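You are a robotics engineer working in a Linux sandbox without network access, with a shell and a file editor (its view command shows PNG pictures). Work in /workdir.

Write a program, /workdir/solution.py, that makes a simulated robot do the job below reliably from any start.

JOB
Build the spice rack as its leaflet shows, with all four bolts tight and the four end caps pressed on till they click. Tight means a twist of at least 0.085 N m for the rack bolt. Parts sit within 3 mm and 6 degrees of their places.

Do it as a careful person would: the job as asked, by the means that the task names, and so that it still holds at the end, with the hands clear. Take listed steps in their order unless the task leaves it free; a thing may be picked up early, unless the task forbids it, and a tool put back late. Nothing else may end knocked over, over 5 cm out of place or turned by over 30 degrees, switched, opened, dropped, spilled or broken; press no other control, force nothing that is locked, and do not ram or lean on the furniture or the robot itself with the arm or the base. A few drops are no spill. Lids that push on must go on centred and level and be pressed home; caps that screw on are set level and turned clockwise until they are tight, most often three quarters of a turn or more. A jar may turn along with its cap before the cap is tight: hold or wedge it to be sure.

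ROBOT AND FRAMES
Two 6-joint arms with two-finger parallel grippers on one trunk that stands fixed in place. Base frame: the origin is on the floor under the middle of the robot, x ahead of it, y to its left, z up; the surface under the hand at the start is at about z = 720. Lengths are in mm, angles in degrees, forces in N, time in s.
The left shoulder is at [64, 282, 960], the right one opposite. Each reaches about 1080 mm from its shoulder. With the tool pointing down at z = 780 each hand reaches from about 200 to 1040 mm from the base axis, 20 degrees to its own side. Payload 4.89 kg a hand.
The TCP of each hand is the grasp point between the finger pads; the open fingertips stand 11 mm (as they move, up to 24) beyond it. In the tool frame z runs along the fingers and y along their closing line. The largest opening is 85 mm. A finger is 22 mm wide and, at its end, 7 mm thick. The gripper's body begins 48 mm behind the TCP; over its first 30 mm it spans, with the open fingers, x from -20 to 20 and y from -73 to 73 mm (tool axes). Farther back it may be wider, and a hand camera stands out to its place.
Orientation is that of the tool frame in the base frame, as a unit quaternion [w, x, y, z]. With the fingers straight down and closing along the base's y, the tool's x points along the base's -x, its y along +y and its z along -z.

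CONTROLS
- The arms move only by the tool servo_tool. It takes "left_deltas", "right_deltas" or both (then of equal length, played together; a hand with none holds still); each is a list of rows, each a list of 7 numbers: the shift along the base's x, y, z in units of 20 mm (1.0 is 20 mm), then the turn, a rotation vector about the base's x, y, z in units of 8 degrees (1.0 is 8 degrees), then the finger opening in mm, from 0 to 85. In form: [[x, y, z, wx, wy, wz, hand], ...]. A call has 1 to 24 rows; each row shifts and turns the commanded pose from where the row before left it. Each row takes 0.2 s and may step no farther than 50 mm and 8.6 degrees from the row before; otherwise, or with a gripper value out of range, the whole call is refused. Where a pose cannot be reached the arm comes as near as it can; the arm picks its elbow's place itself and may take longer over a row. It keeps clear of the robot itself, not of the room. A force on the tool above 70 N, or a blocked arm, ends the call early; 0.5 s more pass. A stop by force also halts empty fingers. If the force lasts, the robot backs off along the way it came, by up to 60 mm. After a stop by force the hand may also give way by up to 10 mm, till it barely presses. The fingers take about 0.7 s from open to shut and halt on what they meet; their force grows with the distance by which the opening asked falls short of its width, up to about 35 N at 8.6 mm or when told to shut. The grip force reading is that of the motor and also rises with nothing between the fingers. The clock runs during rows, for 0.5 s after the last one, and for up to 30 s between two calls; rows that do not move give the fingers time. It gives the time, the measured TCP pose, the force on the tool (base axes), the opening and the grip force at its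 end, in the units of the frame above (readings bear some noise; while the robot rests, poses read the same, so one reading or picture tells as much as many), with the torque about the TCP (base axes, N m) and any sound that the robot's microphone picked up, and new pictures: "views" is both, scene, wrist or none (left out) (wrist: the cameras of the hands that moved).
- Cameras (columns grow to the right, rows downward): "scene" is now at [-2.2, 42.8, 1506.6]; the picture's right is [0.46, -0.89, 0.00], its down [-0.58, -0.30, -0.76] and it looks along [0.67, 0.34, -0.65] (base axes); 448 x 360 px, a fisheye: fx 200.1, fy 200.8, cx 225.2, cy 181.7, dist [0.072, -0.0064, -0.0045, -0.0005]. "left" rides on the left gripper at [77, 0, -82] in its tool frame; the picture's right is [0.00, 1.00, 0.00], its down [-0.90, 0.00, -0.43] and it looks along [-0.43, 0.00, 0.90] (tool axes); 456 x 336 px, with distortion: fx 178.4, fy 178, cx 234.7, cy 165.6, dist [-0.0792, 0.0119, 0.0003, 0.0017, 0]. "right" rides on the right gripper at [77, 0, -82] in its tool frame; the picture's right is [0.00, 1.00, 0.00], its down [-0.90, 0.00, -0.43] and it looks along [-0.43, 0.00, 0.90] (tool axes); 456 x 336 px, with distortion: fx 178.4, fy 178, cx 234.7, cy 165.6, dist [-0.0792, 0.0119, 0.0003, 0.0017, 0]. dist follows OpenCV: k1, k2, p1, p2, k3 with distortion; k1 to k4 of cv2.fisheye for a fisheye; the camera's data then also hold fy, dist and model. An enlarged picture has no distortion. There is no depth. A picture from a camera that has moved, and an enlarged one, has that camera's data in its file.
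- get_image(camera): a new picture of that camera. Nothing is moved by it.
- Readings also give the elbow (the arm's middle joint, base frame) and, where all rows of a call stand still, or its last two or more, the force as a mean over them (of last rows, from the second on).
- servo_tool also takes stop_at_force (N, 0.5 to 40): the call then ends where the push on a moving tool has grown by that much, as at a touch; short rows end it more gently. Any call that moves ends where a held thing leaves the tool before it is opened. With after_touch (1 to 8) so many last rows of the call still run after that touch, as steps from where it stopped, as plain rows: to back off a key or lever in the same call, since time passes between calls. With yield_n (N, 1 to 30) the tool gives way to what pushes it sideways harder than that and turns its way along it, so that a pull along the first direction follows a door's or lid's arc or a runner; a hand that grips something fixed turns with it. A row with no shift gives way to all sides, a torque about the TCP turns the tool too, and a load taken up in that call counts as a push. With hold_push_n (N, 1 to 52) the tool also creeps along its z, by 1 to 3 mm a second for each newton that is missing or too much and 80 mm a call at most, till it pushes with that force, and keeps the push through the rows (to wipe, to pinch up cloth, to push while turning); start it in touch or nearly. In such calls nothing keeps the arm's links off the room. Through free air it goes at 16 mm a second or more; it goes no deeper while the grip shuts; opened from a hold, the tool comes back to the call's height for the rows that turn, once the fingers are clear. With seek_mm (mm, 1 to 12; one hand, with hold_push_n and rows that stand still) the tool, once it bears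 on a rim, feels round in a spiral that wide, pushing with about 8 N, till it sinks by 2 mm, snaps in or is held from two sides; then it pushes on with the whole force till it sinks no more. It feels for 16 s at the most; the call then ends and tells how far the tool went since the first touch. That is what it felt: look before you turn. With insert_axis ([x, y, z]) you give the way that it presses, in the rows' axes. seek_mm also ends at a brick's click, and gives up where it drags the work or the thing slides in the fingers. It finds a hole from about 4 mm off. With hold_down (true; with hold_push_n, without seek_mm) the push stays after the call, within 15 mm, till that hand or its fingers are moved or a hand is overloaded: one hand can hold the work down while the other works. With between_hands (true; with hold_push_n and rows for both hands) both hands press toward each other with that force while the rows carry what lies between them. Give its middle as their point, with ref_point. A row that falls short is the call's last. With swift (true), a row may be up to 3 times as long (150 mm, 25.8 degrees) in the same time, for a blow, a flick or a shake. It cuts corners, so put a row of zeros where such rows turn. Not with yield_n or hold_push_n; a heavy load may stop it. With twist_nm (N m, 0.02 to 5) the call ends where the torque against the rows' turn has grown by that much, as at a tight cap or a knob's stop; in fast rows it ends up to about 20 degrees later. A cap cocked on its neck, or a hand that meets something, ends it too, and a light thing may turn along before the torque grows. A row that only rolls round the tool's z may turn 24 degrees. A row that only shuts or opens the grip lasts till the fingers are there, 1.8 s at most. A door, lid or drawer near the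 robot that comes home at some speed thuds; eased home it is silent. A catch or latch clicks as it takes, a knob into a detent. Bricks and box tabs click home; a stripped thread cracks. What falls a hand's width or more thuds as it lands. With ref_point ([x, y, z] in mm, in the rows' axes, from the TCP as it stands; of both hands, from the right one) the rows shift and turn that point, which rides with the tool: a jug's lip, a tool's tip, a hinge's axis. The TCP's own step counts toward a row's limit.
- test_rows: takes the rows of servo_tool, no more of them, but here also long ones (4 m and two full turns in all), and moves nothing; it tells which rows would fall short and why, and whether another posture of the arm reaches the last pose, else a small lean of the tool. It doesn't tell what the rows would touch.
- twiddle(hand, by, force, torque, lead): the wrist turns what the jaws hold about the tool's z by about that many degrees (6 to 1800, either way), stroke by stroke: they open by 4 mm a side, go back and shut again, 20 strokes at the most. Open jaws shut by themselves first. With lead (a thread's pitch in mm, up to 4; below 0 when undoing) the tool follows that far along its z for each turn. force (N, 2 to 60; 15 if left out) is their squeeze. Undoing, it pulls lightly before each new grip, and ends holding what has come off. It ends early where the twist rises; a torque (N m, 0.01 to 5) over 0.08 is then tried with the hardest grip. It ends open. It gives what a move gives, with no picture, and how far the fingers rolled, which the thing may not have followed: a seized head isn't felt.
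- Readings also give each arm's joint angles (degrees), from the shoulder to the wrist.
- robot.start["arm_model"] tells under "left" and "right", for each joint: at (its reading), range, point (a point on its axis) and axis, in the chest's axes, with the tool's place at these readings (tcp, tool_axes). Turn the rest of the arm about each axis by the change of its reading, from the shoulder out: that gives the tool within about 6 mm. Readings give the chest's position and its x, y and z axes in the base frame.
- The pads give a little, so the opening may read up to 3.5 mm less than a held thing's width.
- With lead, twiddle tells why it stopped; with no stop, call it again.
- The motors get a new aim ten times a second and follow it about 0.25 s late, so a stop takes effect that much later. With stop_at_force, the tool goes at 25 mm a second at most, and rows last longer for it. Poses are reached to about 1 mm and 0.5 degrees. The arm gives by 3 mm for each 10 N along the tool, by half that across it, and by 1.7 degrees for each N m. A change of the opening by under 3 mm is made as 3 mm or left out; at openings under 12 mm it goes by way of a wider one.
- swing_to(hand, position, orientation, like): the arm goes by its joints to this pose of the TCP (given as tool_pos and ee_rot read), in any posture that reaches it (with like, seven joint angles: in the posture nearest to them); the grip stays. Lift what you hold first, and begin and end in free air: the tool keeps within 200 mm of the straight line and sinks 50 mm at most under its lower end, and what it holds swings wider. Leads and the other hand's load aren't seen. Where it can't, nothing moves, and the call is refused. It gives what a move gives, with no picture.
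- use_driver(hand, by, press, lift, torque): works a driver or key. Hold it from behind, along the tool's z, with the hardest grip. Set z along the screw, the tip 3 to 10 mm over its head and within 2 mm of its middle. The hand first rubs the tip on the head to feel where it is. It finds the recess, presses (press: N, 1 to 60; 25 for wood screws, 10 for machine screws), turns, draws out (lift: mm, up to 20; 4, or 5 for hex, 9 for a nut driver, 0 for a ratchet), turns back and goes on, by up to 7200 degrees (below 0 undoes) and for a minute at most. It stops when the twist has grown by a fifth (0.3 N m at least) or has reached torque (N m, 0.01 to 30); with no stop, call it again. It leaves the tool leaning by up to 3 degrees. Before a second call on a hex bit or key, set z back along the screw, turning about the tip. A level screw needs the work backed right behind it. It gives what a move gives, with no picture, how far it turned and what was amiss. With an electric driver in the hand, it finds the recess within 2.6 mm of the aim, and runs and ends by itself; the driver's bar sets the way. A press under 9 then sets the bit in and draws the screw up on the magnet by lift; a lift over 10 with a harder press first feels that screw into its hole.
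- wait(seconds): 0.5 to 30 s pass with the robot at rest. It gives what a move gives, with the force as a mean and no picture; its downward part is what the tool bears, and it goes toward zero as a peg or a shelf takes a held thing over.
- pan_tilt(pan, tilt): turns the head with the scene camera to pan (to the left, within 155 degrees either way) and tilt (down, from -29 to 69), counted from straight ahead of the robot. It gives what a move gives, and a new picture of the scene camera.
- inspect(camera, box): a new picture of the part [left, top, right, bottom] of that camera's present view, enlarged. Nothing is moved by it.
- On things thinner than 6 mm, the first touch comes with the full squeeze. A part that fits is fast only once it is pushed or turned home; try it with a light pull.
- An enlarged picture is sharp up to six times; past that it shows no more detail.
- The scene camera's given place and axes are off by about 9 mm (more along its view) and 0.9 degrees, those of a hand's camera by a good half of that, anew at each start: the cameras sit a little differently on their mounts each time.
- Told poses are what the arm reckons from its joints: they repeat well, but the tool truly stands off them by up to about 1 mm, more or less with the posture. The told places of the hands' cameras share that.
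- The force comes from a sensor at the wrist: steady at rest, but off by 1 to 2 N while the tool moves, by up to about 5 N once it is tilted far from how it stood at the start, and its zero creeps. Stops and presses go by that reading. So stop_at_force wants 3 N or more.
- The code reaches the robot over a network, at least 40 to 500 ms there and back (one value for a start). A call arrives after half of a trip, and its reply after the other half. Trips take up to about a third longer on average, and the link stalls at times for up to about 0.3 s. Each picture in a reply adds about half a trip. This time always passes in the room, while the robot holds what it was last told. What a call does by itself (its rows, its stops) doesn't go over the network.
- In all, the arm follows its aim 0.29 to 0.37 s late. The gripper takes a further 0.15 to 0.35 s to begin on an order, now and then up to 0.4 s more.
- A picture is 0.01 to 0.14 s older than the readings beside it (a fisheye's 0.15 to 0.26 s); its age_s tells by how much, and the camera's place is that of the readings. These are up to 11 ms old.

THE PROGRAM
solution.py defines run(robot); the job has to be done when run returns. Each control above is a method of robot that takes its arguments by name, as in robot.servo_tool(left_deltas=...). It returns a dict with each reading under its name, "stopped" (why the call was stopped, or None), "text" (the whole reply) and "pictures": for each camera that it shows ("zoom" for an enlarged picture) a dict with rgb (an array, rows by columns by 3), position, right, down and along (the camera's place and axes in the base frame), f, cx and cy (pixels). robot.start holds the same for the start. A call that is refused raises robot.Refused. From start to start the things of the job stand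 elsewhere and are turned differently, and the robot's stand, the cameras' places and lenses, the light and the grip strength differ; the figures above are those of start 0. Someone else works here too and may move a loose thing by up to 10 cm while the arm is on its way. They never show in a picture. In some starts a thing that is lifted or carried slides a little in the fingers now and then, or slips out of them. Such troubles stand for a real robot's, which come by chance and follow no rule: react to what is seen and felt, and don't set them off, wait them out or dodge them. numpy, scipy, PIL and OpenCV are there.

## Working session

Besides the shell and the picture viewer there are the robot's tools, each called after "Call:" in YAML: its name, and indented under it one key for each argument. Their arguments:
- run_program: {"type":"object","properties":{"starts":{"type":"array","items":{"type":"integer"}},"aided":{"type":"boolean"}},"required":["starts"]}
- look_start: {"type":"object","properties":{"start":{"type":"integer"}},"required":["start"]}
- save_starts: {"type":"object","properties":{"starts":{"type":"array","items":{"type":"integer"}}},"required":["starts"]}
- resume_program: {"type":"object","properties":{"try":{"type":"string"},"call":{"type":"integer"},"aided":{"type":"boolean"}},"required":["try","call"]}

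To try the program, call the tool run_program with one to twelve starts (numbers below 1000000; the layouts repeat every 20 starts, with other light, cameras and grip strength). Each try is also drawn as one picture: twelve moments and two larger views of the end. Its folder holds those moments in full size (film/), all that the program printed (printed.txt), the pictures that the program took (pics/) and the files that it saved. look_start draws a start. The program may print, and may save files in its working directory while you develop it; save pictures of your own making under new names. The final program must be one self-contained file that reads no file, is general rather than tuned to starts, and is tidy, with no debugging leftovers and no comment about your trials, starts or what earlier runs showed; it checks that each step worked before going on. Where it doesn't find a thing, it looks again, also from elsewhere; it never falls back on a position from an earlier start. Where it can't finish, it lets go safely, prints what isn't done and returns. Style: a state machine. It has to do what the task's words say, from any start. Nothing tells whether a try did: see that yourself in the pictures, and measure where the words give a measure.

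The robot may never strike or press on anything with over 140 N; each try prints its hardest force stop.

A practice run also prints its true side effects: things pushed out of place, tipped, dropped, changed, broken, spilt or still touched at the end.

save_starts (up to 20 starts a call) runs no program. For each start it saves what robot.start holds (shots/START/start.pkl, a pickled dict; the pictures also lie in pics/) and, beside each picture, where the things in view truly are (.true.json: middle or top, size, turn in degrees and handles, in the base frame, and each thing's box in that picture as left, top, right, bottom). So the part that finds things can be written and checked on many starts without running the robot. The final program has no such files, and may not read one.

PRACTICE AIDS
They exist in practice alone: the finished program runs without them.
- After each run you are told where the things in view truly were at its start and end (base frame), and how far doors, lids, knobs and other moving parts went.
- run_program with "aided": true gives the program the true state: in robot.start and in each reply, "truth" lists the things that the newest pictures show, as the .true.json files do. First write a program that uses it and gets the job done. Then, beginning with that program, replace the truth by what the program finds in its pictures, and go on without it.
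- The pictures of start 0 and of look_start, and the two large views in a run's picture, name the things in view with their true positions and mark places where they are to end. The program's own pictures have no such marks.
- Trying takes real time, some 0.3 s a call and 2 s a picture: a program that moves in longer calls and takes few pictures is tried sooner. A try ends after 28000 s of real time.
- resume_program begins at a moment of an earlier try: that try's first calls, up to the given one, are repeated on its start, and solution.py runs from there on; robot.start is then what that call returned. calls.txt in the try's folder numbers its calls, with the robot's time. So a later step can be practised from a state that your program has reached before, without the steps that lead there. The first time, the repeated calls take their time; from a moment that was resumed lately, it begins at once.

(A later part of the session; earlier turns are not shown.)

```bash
        """The ways to count the part's pose so that the arm reaches it with this grasp, with costs, cheapest first."""
        found = []
        for alike in kind.alike:
            tool = pose @ alike @ grasp.tool
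            if abs(tool.yaw) < 110 and tool.tilt < 64 and (slack := arm.slack(tool.shifted(z=kind.entry + 25))) > 4:
                cost = 0.25 * tool.tilt + 0.01 * tool.tilt ** 2 + 0.01 * abs(tool.yaw - 1) + 0.3 * max(0, 25 - slack)
                found.append((cost, pose @ alike))
        return sorted(found, key=lambda hold: hold[0])

    def choose_plan(self, starts, goal, arms, rest=None):
        """The least strained way to bring one part from its start to the goal without touching anything, or None.

        The first of the arms is preferred. With a rest, the goal is not the part's seat and any grasp will do.
        """
        def first_clear(arm, holds, part, grasp, opening):
            clear = (hold for hold in holds if self.has_room(arm, hold[1] @ grasp.tool, opening, 0.3, part))
            return next(clear, (math.inf, None))

        kind, options = next(iter(starts)).kind, []
        for arm, grasp in itertools.product(arms, kind.grasps + kind.rescues * bool(rest)):
            ends = self.holds(arm, kind, goal, grasp)
            for part, pose in starts.items() if ends else ():
                if begins := self.holds(arm, kind, pose, grasp):
                    extra = grasp.cost + 15 * part.failed.count(grasp) + 1.5 * (arm is not arms[0])
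                    extra += 0.002 * apart(pose.pos, goal.pos) + 0.01 * apart((pose.pos + goal.pos) / 2, arm.links.shoulder)
                    options.append((begins[0][0] + ends[0][0] + extra, extra, arm, part, grasp, begins, ends))
        least, plan = math.inf, None
        for bound, extra, arm, part, grasp, begins, ends in sorted(options, key=lambda option: option[0]):
            if bound >= least:
                break
            start_cost, start = first_clear(arm, begins, part, grasp, grasp.opening)
            goal_cost, end = first_clear(arm, ends if start else [], part, grasp, grasp.width + 5)
            if start_cost + goal_cost + extra < least:
                least, plan = start_cost + goal_cost + extra, Plan(arm, part, grasp, start, end, rest)
        return plan

    def lay_downs(self, part, rest):
        """Poses in which the part can be laid down in this rest: its holder, and the nearest free places."""
        if rest is part.kind.rests[0]:
            yield part.home.shifted(z=part.kind.drop)
        spots = self.board(lattice(block((-150, 120), 390, 0), 30)) if rest.use == "bare" else []
        used = []
        for spot in sorted(spots, key=lambda spot: apart(spot, part.pose.pos)):
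            if len(used) < 5 and all(apart(spot, other) > 70 for other in used):
                for yaw in (0, 90, 180, 270):
                    pose = Pose(spot, yaw=self.board.yaw + yaw) @ rest.pose
                    footprint = pose(part.kind.points) * (1, 1, 0)
                    if self.on_board(footprint) and self.distance(footprint + (0, 0, 20), part) > 19:
                        used += [] if used and used[-1] is spot else [spot]
                        yield pose

    def on_board(self, points):
        local = self.board.inverse()(points)[:, :2]
        return bool(np.all((local > BOARD[0, :2]) & (local < BOARD[-1, :2])))

    def rescue_plan(self, part, pose, seat, arms, rests):
        """A way to lay the part down in one of these rests so that it can go on to its seat from there, or None."""
        for number, rest in enumerate(rests):
            for goal in self.lay_downs(part, rest):
                if plan := self.choose_plan({part: pose}, goal, arms, rest):
                    if (self.rescue_plan(part, goal, seat, arms, rests[:number]) if rest.roll
                            else self.choose_plan({part: goal}, seat, arms)):
                        return plan
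        return None

    def drag_path(self, part, arm):
        """A path for the shut fingertips that draws the part into the open or tips it over, or None."""
        rest, options = part.rest, []
        level = part.pose @ rest.pose.inverse()
        corners = rest.pose(rest.outline[0].corners)
        top = corners[corners[:, 2] > corners[:, 2].max() - 0.3]
        points = part.pose(part.kind.points)
        for heading, length in itertools.product(range(0, 360, 45), (14, 28)):
            way = Pose(yaw=heading)((1, 0, 0))
            if rest.use == "tip":
                pivot = way * (rest.pose(corners_of(rest.outline)) @ way).max()
                edge = Pose(top.mean(0) + way * ((top - top.mean(0)) @ way).max())
                path = [edge.turned(pivot, np.cross((0, 0, angle), way)).pos + 4.5 * way for angle in range(0, 61, 5)]
                if np.linalg.norm(pivot) > 12:
                    continue
            else:
                path = np.linspace(top.mean(0), top.mean(0) + length * way, length // 2 + 1)
            shift = level.rot @ way * length
            tool = arm.leaning(Pose(level(path[0]), yaw=wrap(level.heading + heading + 90, 180)) @ tips_at(0, 0, 0),
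                               level(path[0]), 10)
            tools = [tool.shifted(*level.rot @ (point - path[0])) for point in path]
            low = np.maximum(points, (-math.inf, -math.inf, points[:, 2].min() + 3))
            if all(self.distance(low + shift * share, part) > -1.5 for share in (0.3, 0.6, 1)) and all(
                    self.has_room(arm, tool.shifted(z=5), 0, 1, part) for tool in (tools[0], tools[-1])):
                high = np.maximum(points, (-math.inf, -math.inf, max(points[:, 2].max(), level.pos[2] + 16))) + shift
                room = min(self.distance(high, part), 14) + 20 * self.on_board(high.mean(0, keepdims=True) + shift)
                options.append((room - 0.05 * length, tools))
        return max(options, key=lambda option: option[0])[1] if options else None


E
git mv 2>/dev/null; mv src/5_job.py old/5_job_025.py
cat > src/6_job.py <<'E'
# ---------------------------------------------------------------- the work

CLEAR_HEIGHT = 228.0
APPROACH = 24.0
SEARCH_REACH = 70
MOST_ATTEMPTS = 16
TORQUES = (0.14, 0.12, 0.105)
TRIES = [(0, 0, 0), (1, 0, 0), (-1, 0, 0), (0, 1, 0), (0, -1, 0), (0, 0, 1), (0, 0, -1), (2, 0, 0), (-2, 0, 0)]
CALIBRATION_VIEWS = [(40, 0, 170, 0), (0, 30, 170, 90), (0, 0, 75, 90), (20, 80, 75, 0), (77, 0, 75, 0),
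                     (20, -80, 75, 0), (0, 0, 75, -90), (0, -30, 170, -90)]


class Builder:
    """The state machine. Each state is a method that returns the next state."""

    def __init__(self, robot):
        self.robot = robot
        self.arms = [Arm(robot, "left"), Arm(robot, "right")]
        self.arm = None      # the one at work
        self.bench = None
        self.jobs = leaflet()
        self.attempts = 0    # at the present job
        self.plan = None
        self.held = None     # the part's pose in the tool's frame
        self.gap = 0.0       # by which the last part was felt to stand over its goal
        self.trail = []      # where a part was last known to be

    def run(self):
        state = self.find_kit
        while state:
            try:
                state = state()
            except (Trouble, self.robot.Refused) as trouble:
                state = self.after_trouble(trouble)

    @property
    def job(self):
        return self.jobs[0]

    @property
    def seat(self):
        return self.bench.rack @ self.job.seat

    # ------------------------------------------------------------ the arms

    def use(self, arm):
        """Let this arm work, with the other one out of its way."""
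        if self.arm not in (None, arm):
            self.park(self.arm)
        self.arm = arm

    def park(self, arm):
        arm.travel(hand_at(380, math.copysign(640, arm.links.shoulder[1]), 315), 315)

    def ready_arms(self):
        """The calibrated arms, the one at work first."""
        return sorted((arm for arm in self.arms if arm.calibrated), key=lambda arm: arm is not self.arm)

    def use_arm_for(self, point):
        self.use(max(self.ready_arms() or [self.arm], key=lambda arm: min(arm.slack(hand_at(*point)), 120)))

    def touch(self, place):
        """Feel for a top with the shut fingertips; gives its height over the place."""
        arm = self.arm
        tool = arm.leaning(place @ tips_at(0, 0, 0), place.pos, 15)
        arm.grip = 0.0
        arm.travel(tool.shifted(z=40), CLEAR_HEIGHT if apart(arm.aim.pos, tool.pos) > 10 else 0)
        arm.move(tool.shifted(z=14))
        arm.feel_down(tool.pos[2] - 12)
        return arm.pose.pos[2] - tool.pos[2] - 7 * math.sin(math.radians(tool.tilt))

    # ------------------------------------------------------------ seeing

    def overlook(self, centre, heading, height):
        """Bring the camera over a point, with the picture's columns along the heading or against it."""
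        headings = sorted({wrap(heading), wrap(heading + 180)}, key=abs)
        for rise in range(0, 200, 25):
            for yaw in (yaw for yaw in headings if abs(yaw) < 110):
                tool = self.arm.leaning(Pose(centre, yaw=yaw) @ hand_at(60, 0, height + rise - 82), centre)
                if self.bench.has_room(self.arm, tool, self.arm.grip, 12):
                    return self.arm.travel(tool, CLEAR_HEIGHT)
        raise Trouble("there is no room to look")

    def view_of(self, outline, pose, reach=0, heading=0):
        """Look down on the place of a part, with a long part's length across the picture."""
        corners = pose(corners_of(outline))
        middle = pose(middle_of(outline))
        radius = np.linalg.norm(corners - middle, axis=1).max()
        if radius > 60:
            heading += pose.heading + 90
        self.overlook(middle, heading, 135 + 0.45 * radius + 1.3 * reach)
        return self.arm.look(corners, 14 + reach)

    def measure(self, kind, outline, guess, reach, heading=0):
        """Look at a part that is expected within reach of the guess, on the same level."""
        turns = min(10.0, math.degrees(reach / kind.lever)) if kind.lever else 0
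        view = self.view_of(outline, guess, heading=heading)
        return fit_outline([view], outline, guess, (reach, reach, 0, 0, 0, turns))

    def survey_rack(self):
        """Measure where the rack stands, by the marks of the present job; true if they were seen."""
        bench, spot, marks = self.bench, self.job.spot, np.array(self.job.marks, float)
        ends = [end for end in (marks[marks[:, 1] < 0], marks[marks[:, 1] > 0]) if len(end)]
        for reach in (0, 25, 110) if bench.aligned else (25, 110):
            rack = bench.rack
            if reach:
                self.overlook(rack(marks.mean(0)), rack.yaw, 200 + reach)
                view = self.arm.look(rack(marks), reach + 10)
                rack, score = search_pattern(view, spot.solids(marks), rack, reach, reach / 4)[0]
                if score < 0.35:
                    continue
            seen = []
            for end in sorted(ends, key=lambda end: apart(rack(end[0]), self.arm.pose.pos)):
                self.overlook(rack(end.mean(0)), rack.yaw, 140)
                seen.append(spot.sightings(self.arm.look(rack(end), 16), end, rack, 6))
            if all(seen) and sum(map(len, seen)) >= max(2, 0.7 * len(marks)):
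                rack, miss = fit_marks(sum(seen, []), rack)
                if miss < 0.8:
                    if not bench.aligned:
                        bench.move_board(rack)
                    bench.rack, bench.aligned = rack, True
                    return True
        return False

    def look_again(self, part):
        """Measure a part where it was; if it is not there, it is missing."""
        fit = self.measure(part.kind, part.outline, part.pose, 7)
        if fit.share > 0.6 and not self.bench.taken(part, fit.pose):
            part.pose = fit.pose
        else:
            part.state = "missing"
            self.trail = [part.pose.pos]

    def views_round(self, part, middle, points):
        """Pictures of a place from three sides, as far as nothing is in the way. The camera is over it at first."""
        arm, top, views = self.arm, self.arm.aim, []
        height = (top @ arm.camera).pos[2] - middle[2]
        for angles in ((100, 70), (0, 30, -30), (-100, -70)):
            for angle in angles:
                tool = arm.leaning(top.shifted(*Pose(yaw=top.yaw + angle)((-0.6 * height, 0, 0))), middle)
                sight = np.linspace(middle, (tool @ arm.camera).pos, 30)[2:]
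                if self.bench.distance(sight, part) > 3 and self.bench.has_room(arm, tool, arm.grip, 12):
                    arm.travel(tool, CLEAR_HEIGHT)
                    views.append(arm.look(points, 26))
                    break
        return views

    def examine(self, part, seen_as, guess):
        """Find out from several sides whether the part lies near the guess, and how. True if it does."""
        above = self.view_of(seen_as.outline, guess, 12)
        level, starts = guess @ seen_as.pose.inverse(), []
        for rest in part.kind.rests:
            if abs(rest.height - seen_as.height) < 50:
                pose = Pose(level.pos, yaw=level.heading) @ rest.pose
                pose, score = search_pattern(above, rest.outline, pose, 16, min(rest.period / 2, 1200 / rest.size.max()))[0]
                if score > 0.3 and not self.bench.taken(part, pose):
                    starts.append((score, rest, pose))
        if not starts:
            return False
        _, rest, pose = max(starts, key=lambda start: start[0])
        views = [above, *self.views_round(part, pose(middle_of(rest.outline)), pose(corners_of(rest.outline)))]
        fits = []
        for _, rest, pose in starts:
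            long, wide, _ = rest.size > 60
            reach = (3, 3, 22, 12 * wide, 10 * long, 0 if rest.period == 1 else 3 if long else 15)
            for angle in range(0, rest.period, 180 if long else 30):
                turned = pose.turned(pose(middle_of(rest.outline)), (0, 0, angle))
                fits.append((fit_outline(views, rest.outline, turned, reach), rest))
        fit, rest = max(fits, key=lambda result: result[0].score)
        if len(views) < 2 or fit.share < 0.7 or self.bench.taken(part, fit.pose):
            return False
        gap = self.bench.distance([(fit.pose @ rest.pose.inverse()).pos], part)
        part.pose, part.rest, part.state = fit.pose.shifted(z=-gap * (abs(gap) < 2)), rest, "astray"
        return True

    def search(self, part, count):
        """Look for a part where it was, then at so many places round its trail. True if it is found."""
        bench, kind = self.bench, part.kind
        self.arm.grip = 85.0
        self.use_arm_for(part.pose.pos)
        if self.examine(part, part.rest, part.pose):
            return True
        places = [*(point * (1, 1, 0) for point in self.trail), *bench.board(lattice(block((-150, 110), 390, 0), 130))]
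        if not bench.loose(SHELF, "stock", "astray", "missing", "lost"):
            places += [*bench.rack([(0, -65, 127), (0, 65, 127)])]
        places.sort(key=lambda place: min(np.linalg.norm(place - point * (1, 1, 0.6), ord=np.inf) for point in self.trail))
        looked, tried = [], []
        for place in places:
            if len(looked) >= count or any(np.linalg.norm(place - other) < 40 for other in looked):
                continue
            looked.append(place)
            self.use_arm_for(place)
            self.arm.grip = 85.0
            level = Pose(place + (0, 0, 6), yaw=part.pose.heading)
            view = self.view_of(kind.rests[0].outline, level @ kind.rests[0].pose, SEARCH_REACH + 0.4 * kind.lever)
            finds = [(score, rest, pose) for rest in kind.rests for pose, score
                     in search_pattern(view, rest.outline, level @ rest.pose, SEARCH_REACH, rest.period // 2)]
            for score, rest, pose in sorted(finds, key=lambda find: -find[0])[:8]:
                middle = pose(middle_of(rest.outline))
                if score > 0.4 and not bench.taken(part, pose) and all(apart(middle, other) > 10 for other in tried):
                    tried.append(middle)
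                    if self.examine(part, rest, pose):
                        return True
        return False

    # ------------------------------------------------------------ states: getting ready

    def find_kit(self):
        for arm in self.arms:
            self.park(arm)
        for pan, tilt in ((0, 48), (15, 42), (-15, 42), (0, 58)):
            height, width = self.robot.pan_tilt(pan=pan, tilt=tilt)["pictures"]["scene"]["rgb"].shape[:2]
            box = [round(v) for v in (0.12 * width, 0.22 * height, 0.88 * width, 0.78 * height)]
            view = View(self.robot.inspect(camera="scene", box=box)["pictures"]["zoom"], BOARD_HEIGHT)
            pose, score = find_board(view)
            if score > 0.5:
                self.bench = Bench(pose)
                return self.next_job
        raise Trouble("the kit is not seen")

    def calibrate(self):
        """Measure how the camera sits on the hand and how high the board is, at the rings of a side frame."""
        arm, bench, rings = self.arm, self.bench, np.array(FRAME_RINGS, float)
        frames = sorted((bench.place_of(part) for part in bench.parts if part.kind is FRAME),
                        key=lambda pose: -arm.slack(hand_at(*pose.pos)))
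        guess, seen, values = frames[(self.attempts - 1) // 2 % 2], [], np.zeros(10)

        def placed(v):
            return guess @ Pose(v[6:9], yaw=v[9])

        def misses(v):
            points = placed(v)(rings)
            return np.concatenate([(View(picture, arm.level, v[:6]).on_level(pixels, points[0, 2]) - points)[:, :2]
                                   for picture, pixels in seen]).ravel()

        def solve(height_weight):
            weights = np.array([0.02, 0.02, 0.02, 0.2, 0.2, 0.2, 0.003, 0.003, height_weight, 0.01])
            v = least_squares(lambda v: np.r_[misses(v), weights * v], values, loss="soft_l1", f_scale=0.3).x
            arm.mount = v[:6]
            return v

        arm.grip, arm.mount = 85.0, np.zeros(6)
        for x, y, z, yaw in CALIBRATION_VIEWS:
            pose = placed(values)
            arm.travel(arm.leaning(pose @ hand_at(x, y, z, yaw), pose.pos), 0 if seen else CLEAR_HEIGHT)
            reach = (44 if self.attempts < 4 else 90, 25, 12)[min(len(seen), 2)]
            view = arm.look(pose(rings), reach + 8)
            found, _ = max((search_pattern(view, FRAME.on_rack, pose.shifted(z=dz), reach, 6)[0]
                            for dz in range(-12, 13, 4)), key=lambda result: result[1])
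            pairs = RING.sightings(view, rings, found)
            if len(pairs) == 2:
                seen.append((view.picture, view.project([point for _, point in pairs])))
                values = solve(0.02)
            elif not seen:
                raise Trouble("the side frame is not seen")
        if len(seen) < len(CALIBRATION_VIEWS) - 1 or np.abs(misses(values)).max() > 1.5:
            raise Trouble("the pictures of the side frame do not agree")
        arm.grip = 10.0
        top = placed(values) @ tips_at(0, 0, 0)
        arm.move(top.shifted(z=70), top.shifted(z=14))
        if not arm.feel_down(top.pos[2] - 20):
            raise Trouble("the side frame is not felt")
        felt = arm.pose.pos[2] - tip_reach(0) - guess.pos[2]
        arm.move(top.shifted(z=70), step=20)
        arm.level += felt
        arm.aim = arm.aim.shifted(z=-felt)
        values[8] = 0
        shift = placed(solve(100.0)).pos - guess.pos
        if not bench.aligned:
            bench.move_board(bench.board.shifted(*shift[:2]))
        arm.calibrated, self.attempts = True, 0
        return self.next_job

    def next_job(self):
        self.attempts += 1
        if not self.jobs or self.attempts > MOST_ATTEMPTS:
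            return self.finish
        for arm in self.arms if self.job.kind is SHELF else self.arms[:1]:
            if not arm.calibrated:
                self.use(arm)
                return self.calibrate
        if self.job.action == "fit":
            if any(part.seat is self.job.seat for part in self.bench.parts):
                return self.check_seat
            return self.find_missing if self.bench.loose(self.job.kind, "missing") else self.choose_way
        self.use(max(self.arms, key=lambda arm: arm.slack(hand_at(*self.seat.pos))))
        self.arm.grip = self.job.kind.grasps[0].opening
        if not self.survey_rack():
            raise Trouble("the rack is not seen")
        return self.tighten if self.job.action == "tighten" else self.press

    def job_done(self):
        self.jobs.pop(0)
        self.attempts = 0
        return self.next_job

    # ------------------------------------------------------------ states: fitting a part

    def choose_way(self):
        """Parts that have gone astray are used first, since they may be in the way."""
        bench, kind, arms = self.bench, self.job.kind, self.ready_arms()
        astray, parts = bench.loose(kind, "astray"), bench.loose(kind, "astray", "stock")
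        if not parts:
            return self.find_lost

        def plans():
            for part in astray:
                yield bench.choose_plan({part: part.pose}, self.seat, arms)
                if part.rest.use != "tip":
                    yield bench.rescue_plan(part, part.pose, self.seat, arms, kind.rests)
            yield bench.choose_plan({part: part.pose for part in parts}, self.seat, arms)

        self.plan = next(filter(None, plans()), None)
        if not self.plan:
            return self.drag
        self.use(self.plan.arm)
        self.arm.grip = self.plan.grasp.opening
        if not self.plan.rest and not self.survey_rack() and not astray:
            raise Trouble("the rack is not seen")
        return self.find_part

    def find_part(self):
        part, rest = self.plan.part, self.plan.rest
        self.look_again(part)
        if part.state == "missing":
            raise Trouble(f"a {part.kind.name} is not where it was")
        if part.state == "stock":
            part.home = part.pose
        self.plan = self.bench.choose_plan({part: part.pose}, self.plan.goal if rest else self.seat, [self.arm], rest)
        return self.pick if self.plan else self.next_job

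    def pick(self):
        arm, plan, kind = self.arm, self.plan, self.job.kind
        tool = plan.start @ plan.grasp.tool
        arm.grip = plan.grasp.opening
        arm.travel(tool.shifted(z=APPROACH), CLEAR_HEIGHT)
        arm.settle(tool.shifted(z=APPROACH), 0.5, kind.lever)
        blocked = arm.feel_down(tool.pos[2], 5, 3) and arm.pose.pos[2] > tool.pos[2] + 1.5
        if blocked or not -3.5 < arm.set_grip(0) - plan.grasp.width < 2:
            plan.part.failed.append(plan.grasp)
            plan.part.state, self.trail = "missing", [plan.start.pos]
            raise Trouble(f"the fingers did not get hold of the {kind.name}")
        error = arm.pose.inverse() @ tool
        self.held = nudge(np.r_[error.pos, turn_vector(error.rot)] * (1, 0, 1, 0, 1, 0)) @ plan.grasp.tool.inverse()
        arm.move(arm.aim.shifted(z=25), step=8)
        return self.carry

    def carry(self):
        arm, plan, kind = self.arm, self.plan, self.job.kind
        tool = plan.goal @ self.held.inverse()
        hang = max(hand.pos[2] - (hand @ self.held)(kind.points)[:, 2].min() for hand in (arm.aim, tool))
        arm.travel(tool.shifted(z=kind.entry + 25), CLEAR_HEIGHT + max(0.0, hang - tip_reach(0)))
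        return self.insert

    def check_hold(self):
        """Measure how the part sits along the fingers. A short one that seems far off has slid down in them."""
        kind, tool = self.job.kind, self.arm.pose
        guess, short = tool @ self.held, kind.lever < 60
        views = [self.arm.look(guess(kind.in_hand), 14)]
        fit = fit_outline(views, kind.on_rack, guess, (5, 0, 0, 0, 0, 0))
        far = apart(fit.pose.pos, guess.pos) > (1.5 if short else 2)
        if short and far:
            fit = fit_outline(views, kind.on_rack, guess, (0, 0, 6, 0, 0, 0))
        if fit.share > 0.4 and (short or far):
            self.held = tool.inverse() @ fit.pose

    def insert(self):
        """Lower the part by feel; where it stands on something, lift it and try a little aside."""
        arm, plan, kind = self.arm, self.plan, self.job.kind
        for number, (along, across, twist) in enumerate(TRIES):
            if twist and kind.lever < 30:
                continue
            if arm.read("opening") < plan.grasp.width - 4:
                raise Slipped("the fingers are empty")
            if not plan.rest:
                self.check_hold()
            offset = Pose((1.1 * along, 1.1 * across, 0), yaw=math.degrees(twist / max(kind.lever, 1)))
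            tool = plan.goal @ offset @ self.held.inverse()
            above = tool.shifted(z=kind.entry + (10 if number else 5))
            arm.move(above)
            arm.settle(above, 0.35, kind.lever)
            arm.feel_down(tool.pos[2] - 3, 6)
            self.gap = arm.pose.pos[2] - tool.pos[2]
            if self.gap < (max(kind.leeway, 3) if plan.rest else kind.leeway):
                return self.release
            arm.move(above.shifted(z=10), step=10)
        raise Trouble(f"the {kind.name} does not go into its place")

    def release(self):
        plan, part = self.plan, self.plan.part
        part.pose, part.rest = plan.goal, plan.rest or part.kind.rests[0]
        if not plan.rest:
            part.seat, part.state = self.job.seat, "stock"
        elif apart(plan.goal.pos, part.home.pos) < 3 and not plan.rest.roll:
            part.pose, part.state = part.home, "stock"
        else:
            part.state, self.trail = "missing", [plan.goal.pos]
        self.held = None
        self.arm.set_grip(min(85.0, plan.grasp.width + 5))
        self.arm.move(self.arm.aim.shifted(z=25), step=10)
        return self.next_job if plan.rest else self.check_seat

    def check_seat(self):
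        """See that the part lies in its seat; if it was let go above it, feel that it has sunk in."""
        kind, seat = self.job.kind, self.seat
        part = next(part for part in self.bench.parts if part.seat is self.job.seat)
        fits = (self.measure(kind, kind.on_rack, seat, 5, heading) for heading in (0, 50))
        fit = next((fit for fit in fits if fit.share > 0.5 and apart(fit.pose.pos, seat.pos) < 3), None)
        if not fit:
            part.seat, part.state, self.trail = None, "missing", [seat.pos]
            raise Trouble(f"the {kind.name} is not seen in its seat")
        if self.gap > 1.5:
            gap = self.touch(Pose(fit.pose((0, 0, kind.boxes[0][-1, 2])), yaw=wrap(seat.yaw, 180)))
            self.arm.move(self.arm.aim.shifted(z=40), step=15)
            if gap > 2:
                part.seat, part.state, self.trail = None, "missing", [seat.pos]
                raise Trouble(f"the {kind.name} stands {gap:.0f} mm over its seat")
        return self.job_done

    # ------------------------------------------------------------ states: making fast

    def tighten(self):
        """Turn the bolt down with the fingers till the wrist feels the torque, and feel that its head is down."""
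        arm, seat = self.arm, self.seat
        fit = self.measure(BOLT, BOLT.on_rack, seat, 3)
        head = Pose(fit.pose.pos if fit.share > 0.5 else seat.pos)
        lowest = head.pos[2] - BOLT_TRAVEL - 4.8
        if self.attempts > 1:
            head = head.shifted(z=self.touch(head))
            arm.move(arm.aim.shifted(z=20), step=10)
        tool = head @ tips_at(0, 0, -5.2)
        arm.grip = BOLT.grasps[0].opening
        arm.travel(tool.shifted(z=12), CLEAR_HEIGHT)
        arm.settle(tool.shifted(z=12))
        if arm.feel_down(tool.pos[2], 4, 2) and arm.pose.pos[2] > tool.pos[2] + 1.5:
            raise Trouble("the fingers do not get down round the bolt")
        rolled, tight = 0.0, False
        while not tight and rolled < 3600:
            reply = arm.twiddle(by=1800, lead=1.0, torque=TORQUES[min(self.attempts, len(TORQUES)) - 1])
            rolled += max(reply["fingers rolled"], 200)
            tight = "rose to the torque" in (reply["stopped"] or "")
            height = max(lowest + tip_reach(0), tool.pos[2] - rolled / 360)
            if not tight and arm.pose.pos[2] > height + 1:
                arm.feel_down(height)
        arm.move(arm.aim.shifted(z=55), step=15)
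        gap = self.touch(head.at_height(seat.pos[2])) + BOLT_TRAVEL
        arm.move(arm.aim.shifted(z=50), step=15)
        if not tight or gap > 1.5:
            raise Trouble("the bolt is not tight")
        return self.job_done

    def press(self):
        """Push on the cap with the shut fingertips till it clicks, unless it is felt to be home already."""
        arm, clicks = self.arm, self.arm.clicks
        gap = self.touch(self.seat)
        if abs(gap) > 3:
            raise Trouble("the cap is not felt in its post")
        zero = arm.read("ft_force")[2]
        while arm.clicks == clicks and arm.read("ft_force")[2] - zero < 48 and arm.aim.pos[2] > arm.pose.pos[2] - 50:
            if arm.play([arm.aim.shifted(z=-2), arm.aim.shifted(z=-4), arm.aim.shifted(z=-4)]):
                break
        arm.move(arm.pose.shifted(z=25), step=10)
        if arm.clicks == clicks and gap > -0.4 * CAP_TRAVEL:
            raise Trouble("the cap did not click")
        return self.job_done

    # ------------------------------------------------------------ states: when something went wrong

    def after_trouble(self, trouble):
        print(f"trouble: {trouble}")
        if not self.bench or not self.arm:
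            self.attempts += 4
            return self.find_kit if self.attempts < MOST_ATTEMPTS else self.finish
        self.attempts += self.attempts > MOST_ATTEMPTS - 2 or isinstance(trouble, self.robot.Refused)
        if self.attempts > MOST_ATTEMPTS + 2:
            return self.finish
        self.arm.aim = self.arm.pose
        if self.held and isinstance(trouble, Slipped):
            self.lose_hold()
        if not self.held:
            return self.back_off
        if self.plan.goal is self.plan.start:
            return self.set_down
        self.plan = replace(self.plan, goal=self.plan.start, rest=self.plan.part.rest)
        return self.carry

    def lose_hold(self):
        part, place = self.plan.part, self.arm.pose @ self.held
        self.trail = [self.plan.start.pos, place.pos * (1, 1, 0)]
        if apart(place.pos, self.plan.goal.pos) < 20:
            part.pose, part.rest = self.plan.goal, self.plan.rest or part.kind.rests[0]
            self.trail = [part.pose.pos]
        part.state, self.held = "missing", None

    def set_down(self):
        """Lower the part onto whatever is under it and let go."""
        try:
            self.arm.feel_down(self.arm.aim.pos[2] - (self.arm.aim @ self.held)(self.job.kind.points)[:, 2].min() - 15, 5, 4)
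        finally:
            self.lose_hold()
        return self.back_off

    def back_off(self):
        arm = self.arm
        arm.set_grip(min(85.0, max(arm.read("opening") + 5, 12)))
        arm.move(arm.drawn_in(arm.aim.shifted(z=40)), step=10)
        return self.next_job

    def find_missing(self):
        """Measure the neighbours that a falling part may have shoved, then search for the part itself."""
        bench, kind, trail = self.bench, self.job.kind, self.trail
        part = bench.loose(kind, "missing")[0]
        for other in bench.loose(kind, "stock", "astray"):
            if apart(other.pose.pos, part.pose.pos) < 100:
                self.use_arm_for(other.pose.pos)
                self.look_again(other)
        self.trail = trail
        if not self.search(part, 8):
            part.state = "lost"
            raise Trouble(f"a {kind.name} is not found")
        middle = middle_of(kind.on_rack)
        if not part.rest.roll and np.linalg.norm(part.pose(middle) - self.seat(middle)) < 2:
            part.seat, self.gap = self.job.seat, kind.leeway
        return self.next_job

    def find_lost(self):
        """Search the whole board for a part that was not found near its place."""
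        part = self.bench.loose(self.job.kind, "lost")[0]
        self.trail = [part.pose.pos]
        return self.next_job if self.search(part, 30) else self.finish

    def drag(self):
        """Draw a part that the fingers cannot get round into the open, or tip it over."""
        for part in self.bench.loose(self.job.kind, "astray") + self.bench.loose(self.job.kind, "stock"):
            self.use_arm_for(part.pose.pos)
            arm, path = self.arm, self.bench.drag_path(part, self.arm)
            if not path:
                continue
            part.state, self.trail = "missing", [part.pose.pos]
            arm.grip = 0.0
            arm.travel(path[0].shifted(z=14), CLEAR_HEIGHT)
            if not arm.feel_down(path[0].pos[2] - 8):
                raise Trouble(f"the {part.kind.name} is not felt")
            path = [tool.shifted(z=arm.aim.pos[2] - path[0].pos[2]) for tool in path[1:]]
            arm.play(path, hold_push_n=6)
            arm.aim = arm.pose
            arm.move(arm.aim.shifted(z=40), step=10)
            part.pose = part.pose.shifted(*(path[-1].pos - path[0].pos)[:2])
            return self.next_job
        print(f"no {self.job.kind.name} can be taken")
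        return self.finish

    def finish(self):
        try:
            if self.arm:
                self.park(self.arm)
        except (Trouble, self.robot.Refused) as trouble:
            print(f"trouble: {trouble}")
        for job in self.jobs:
            print(f"not done: {job.action} the {job.kind.name} at {job.seat.pos[:2].round()} of the rack")
        if not self.jobs:
            print("the spice rack is built")


def run(robot):
    Builder(robot).run()
E
sed -i 's#src/5_job.py#src/5_bench.py src/6_job.py#' build.sh && sed -i "s/'4_kit'):/'4_kit','5_bench'):/" tools/off.py && ./build.sh && python3 -c "import solution"; awk 'length>120' solution.py | wc -l
```

```text
1520 solution.py
6
```

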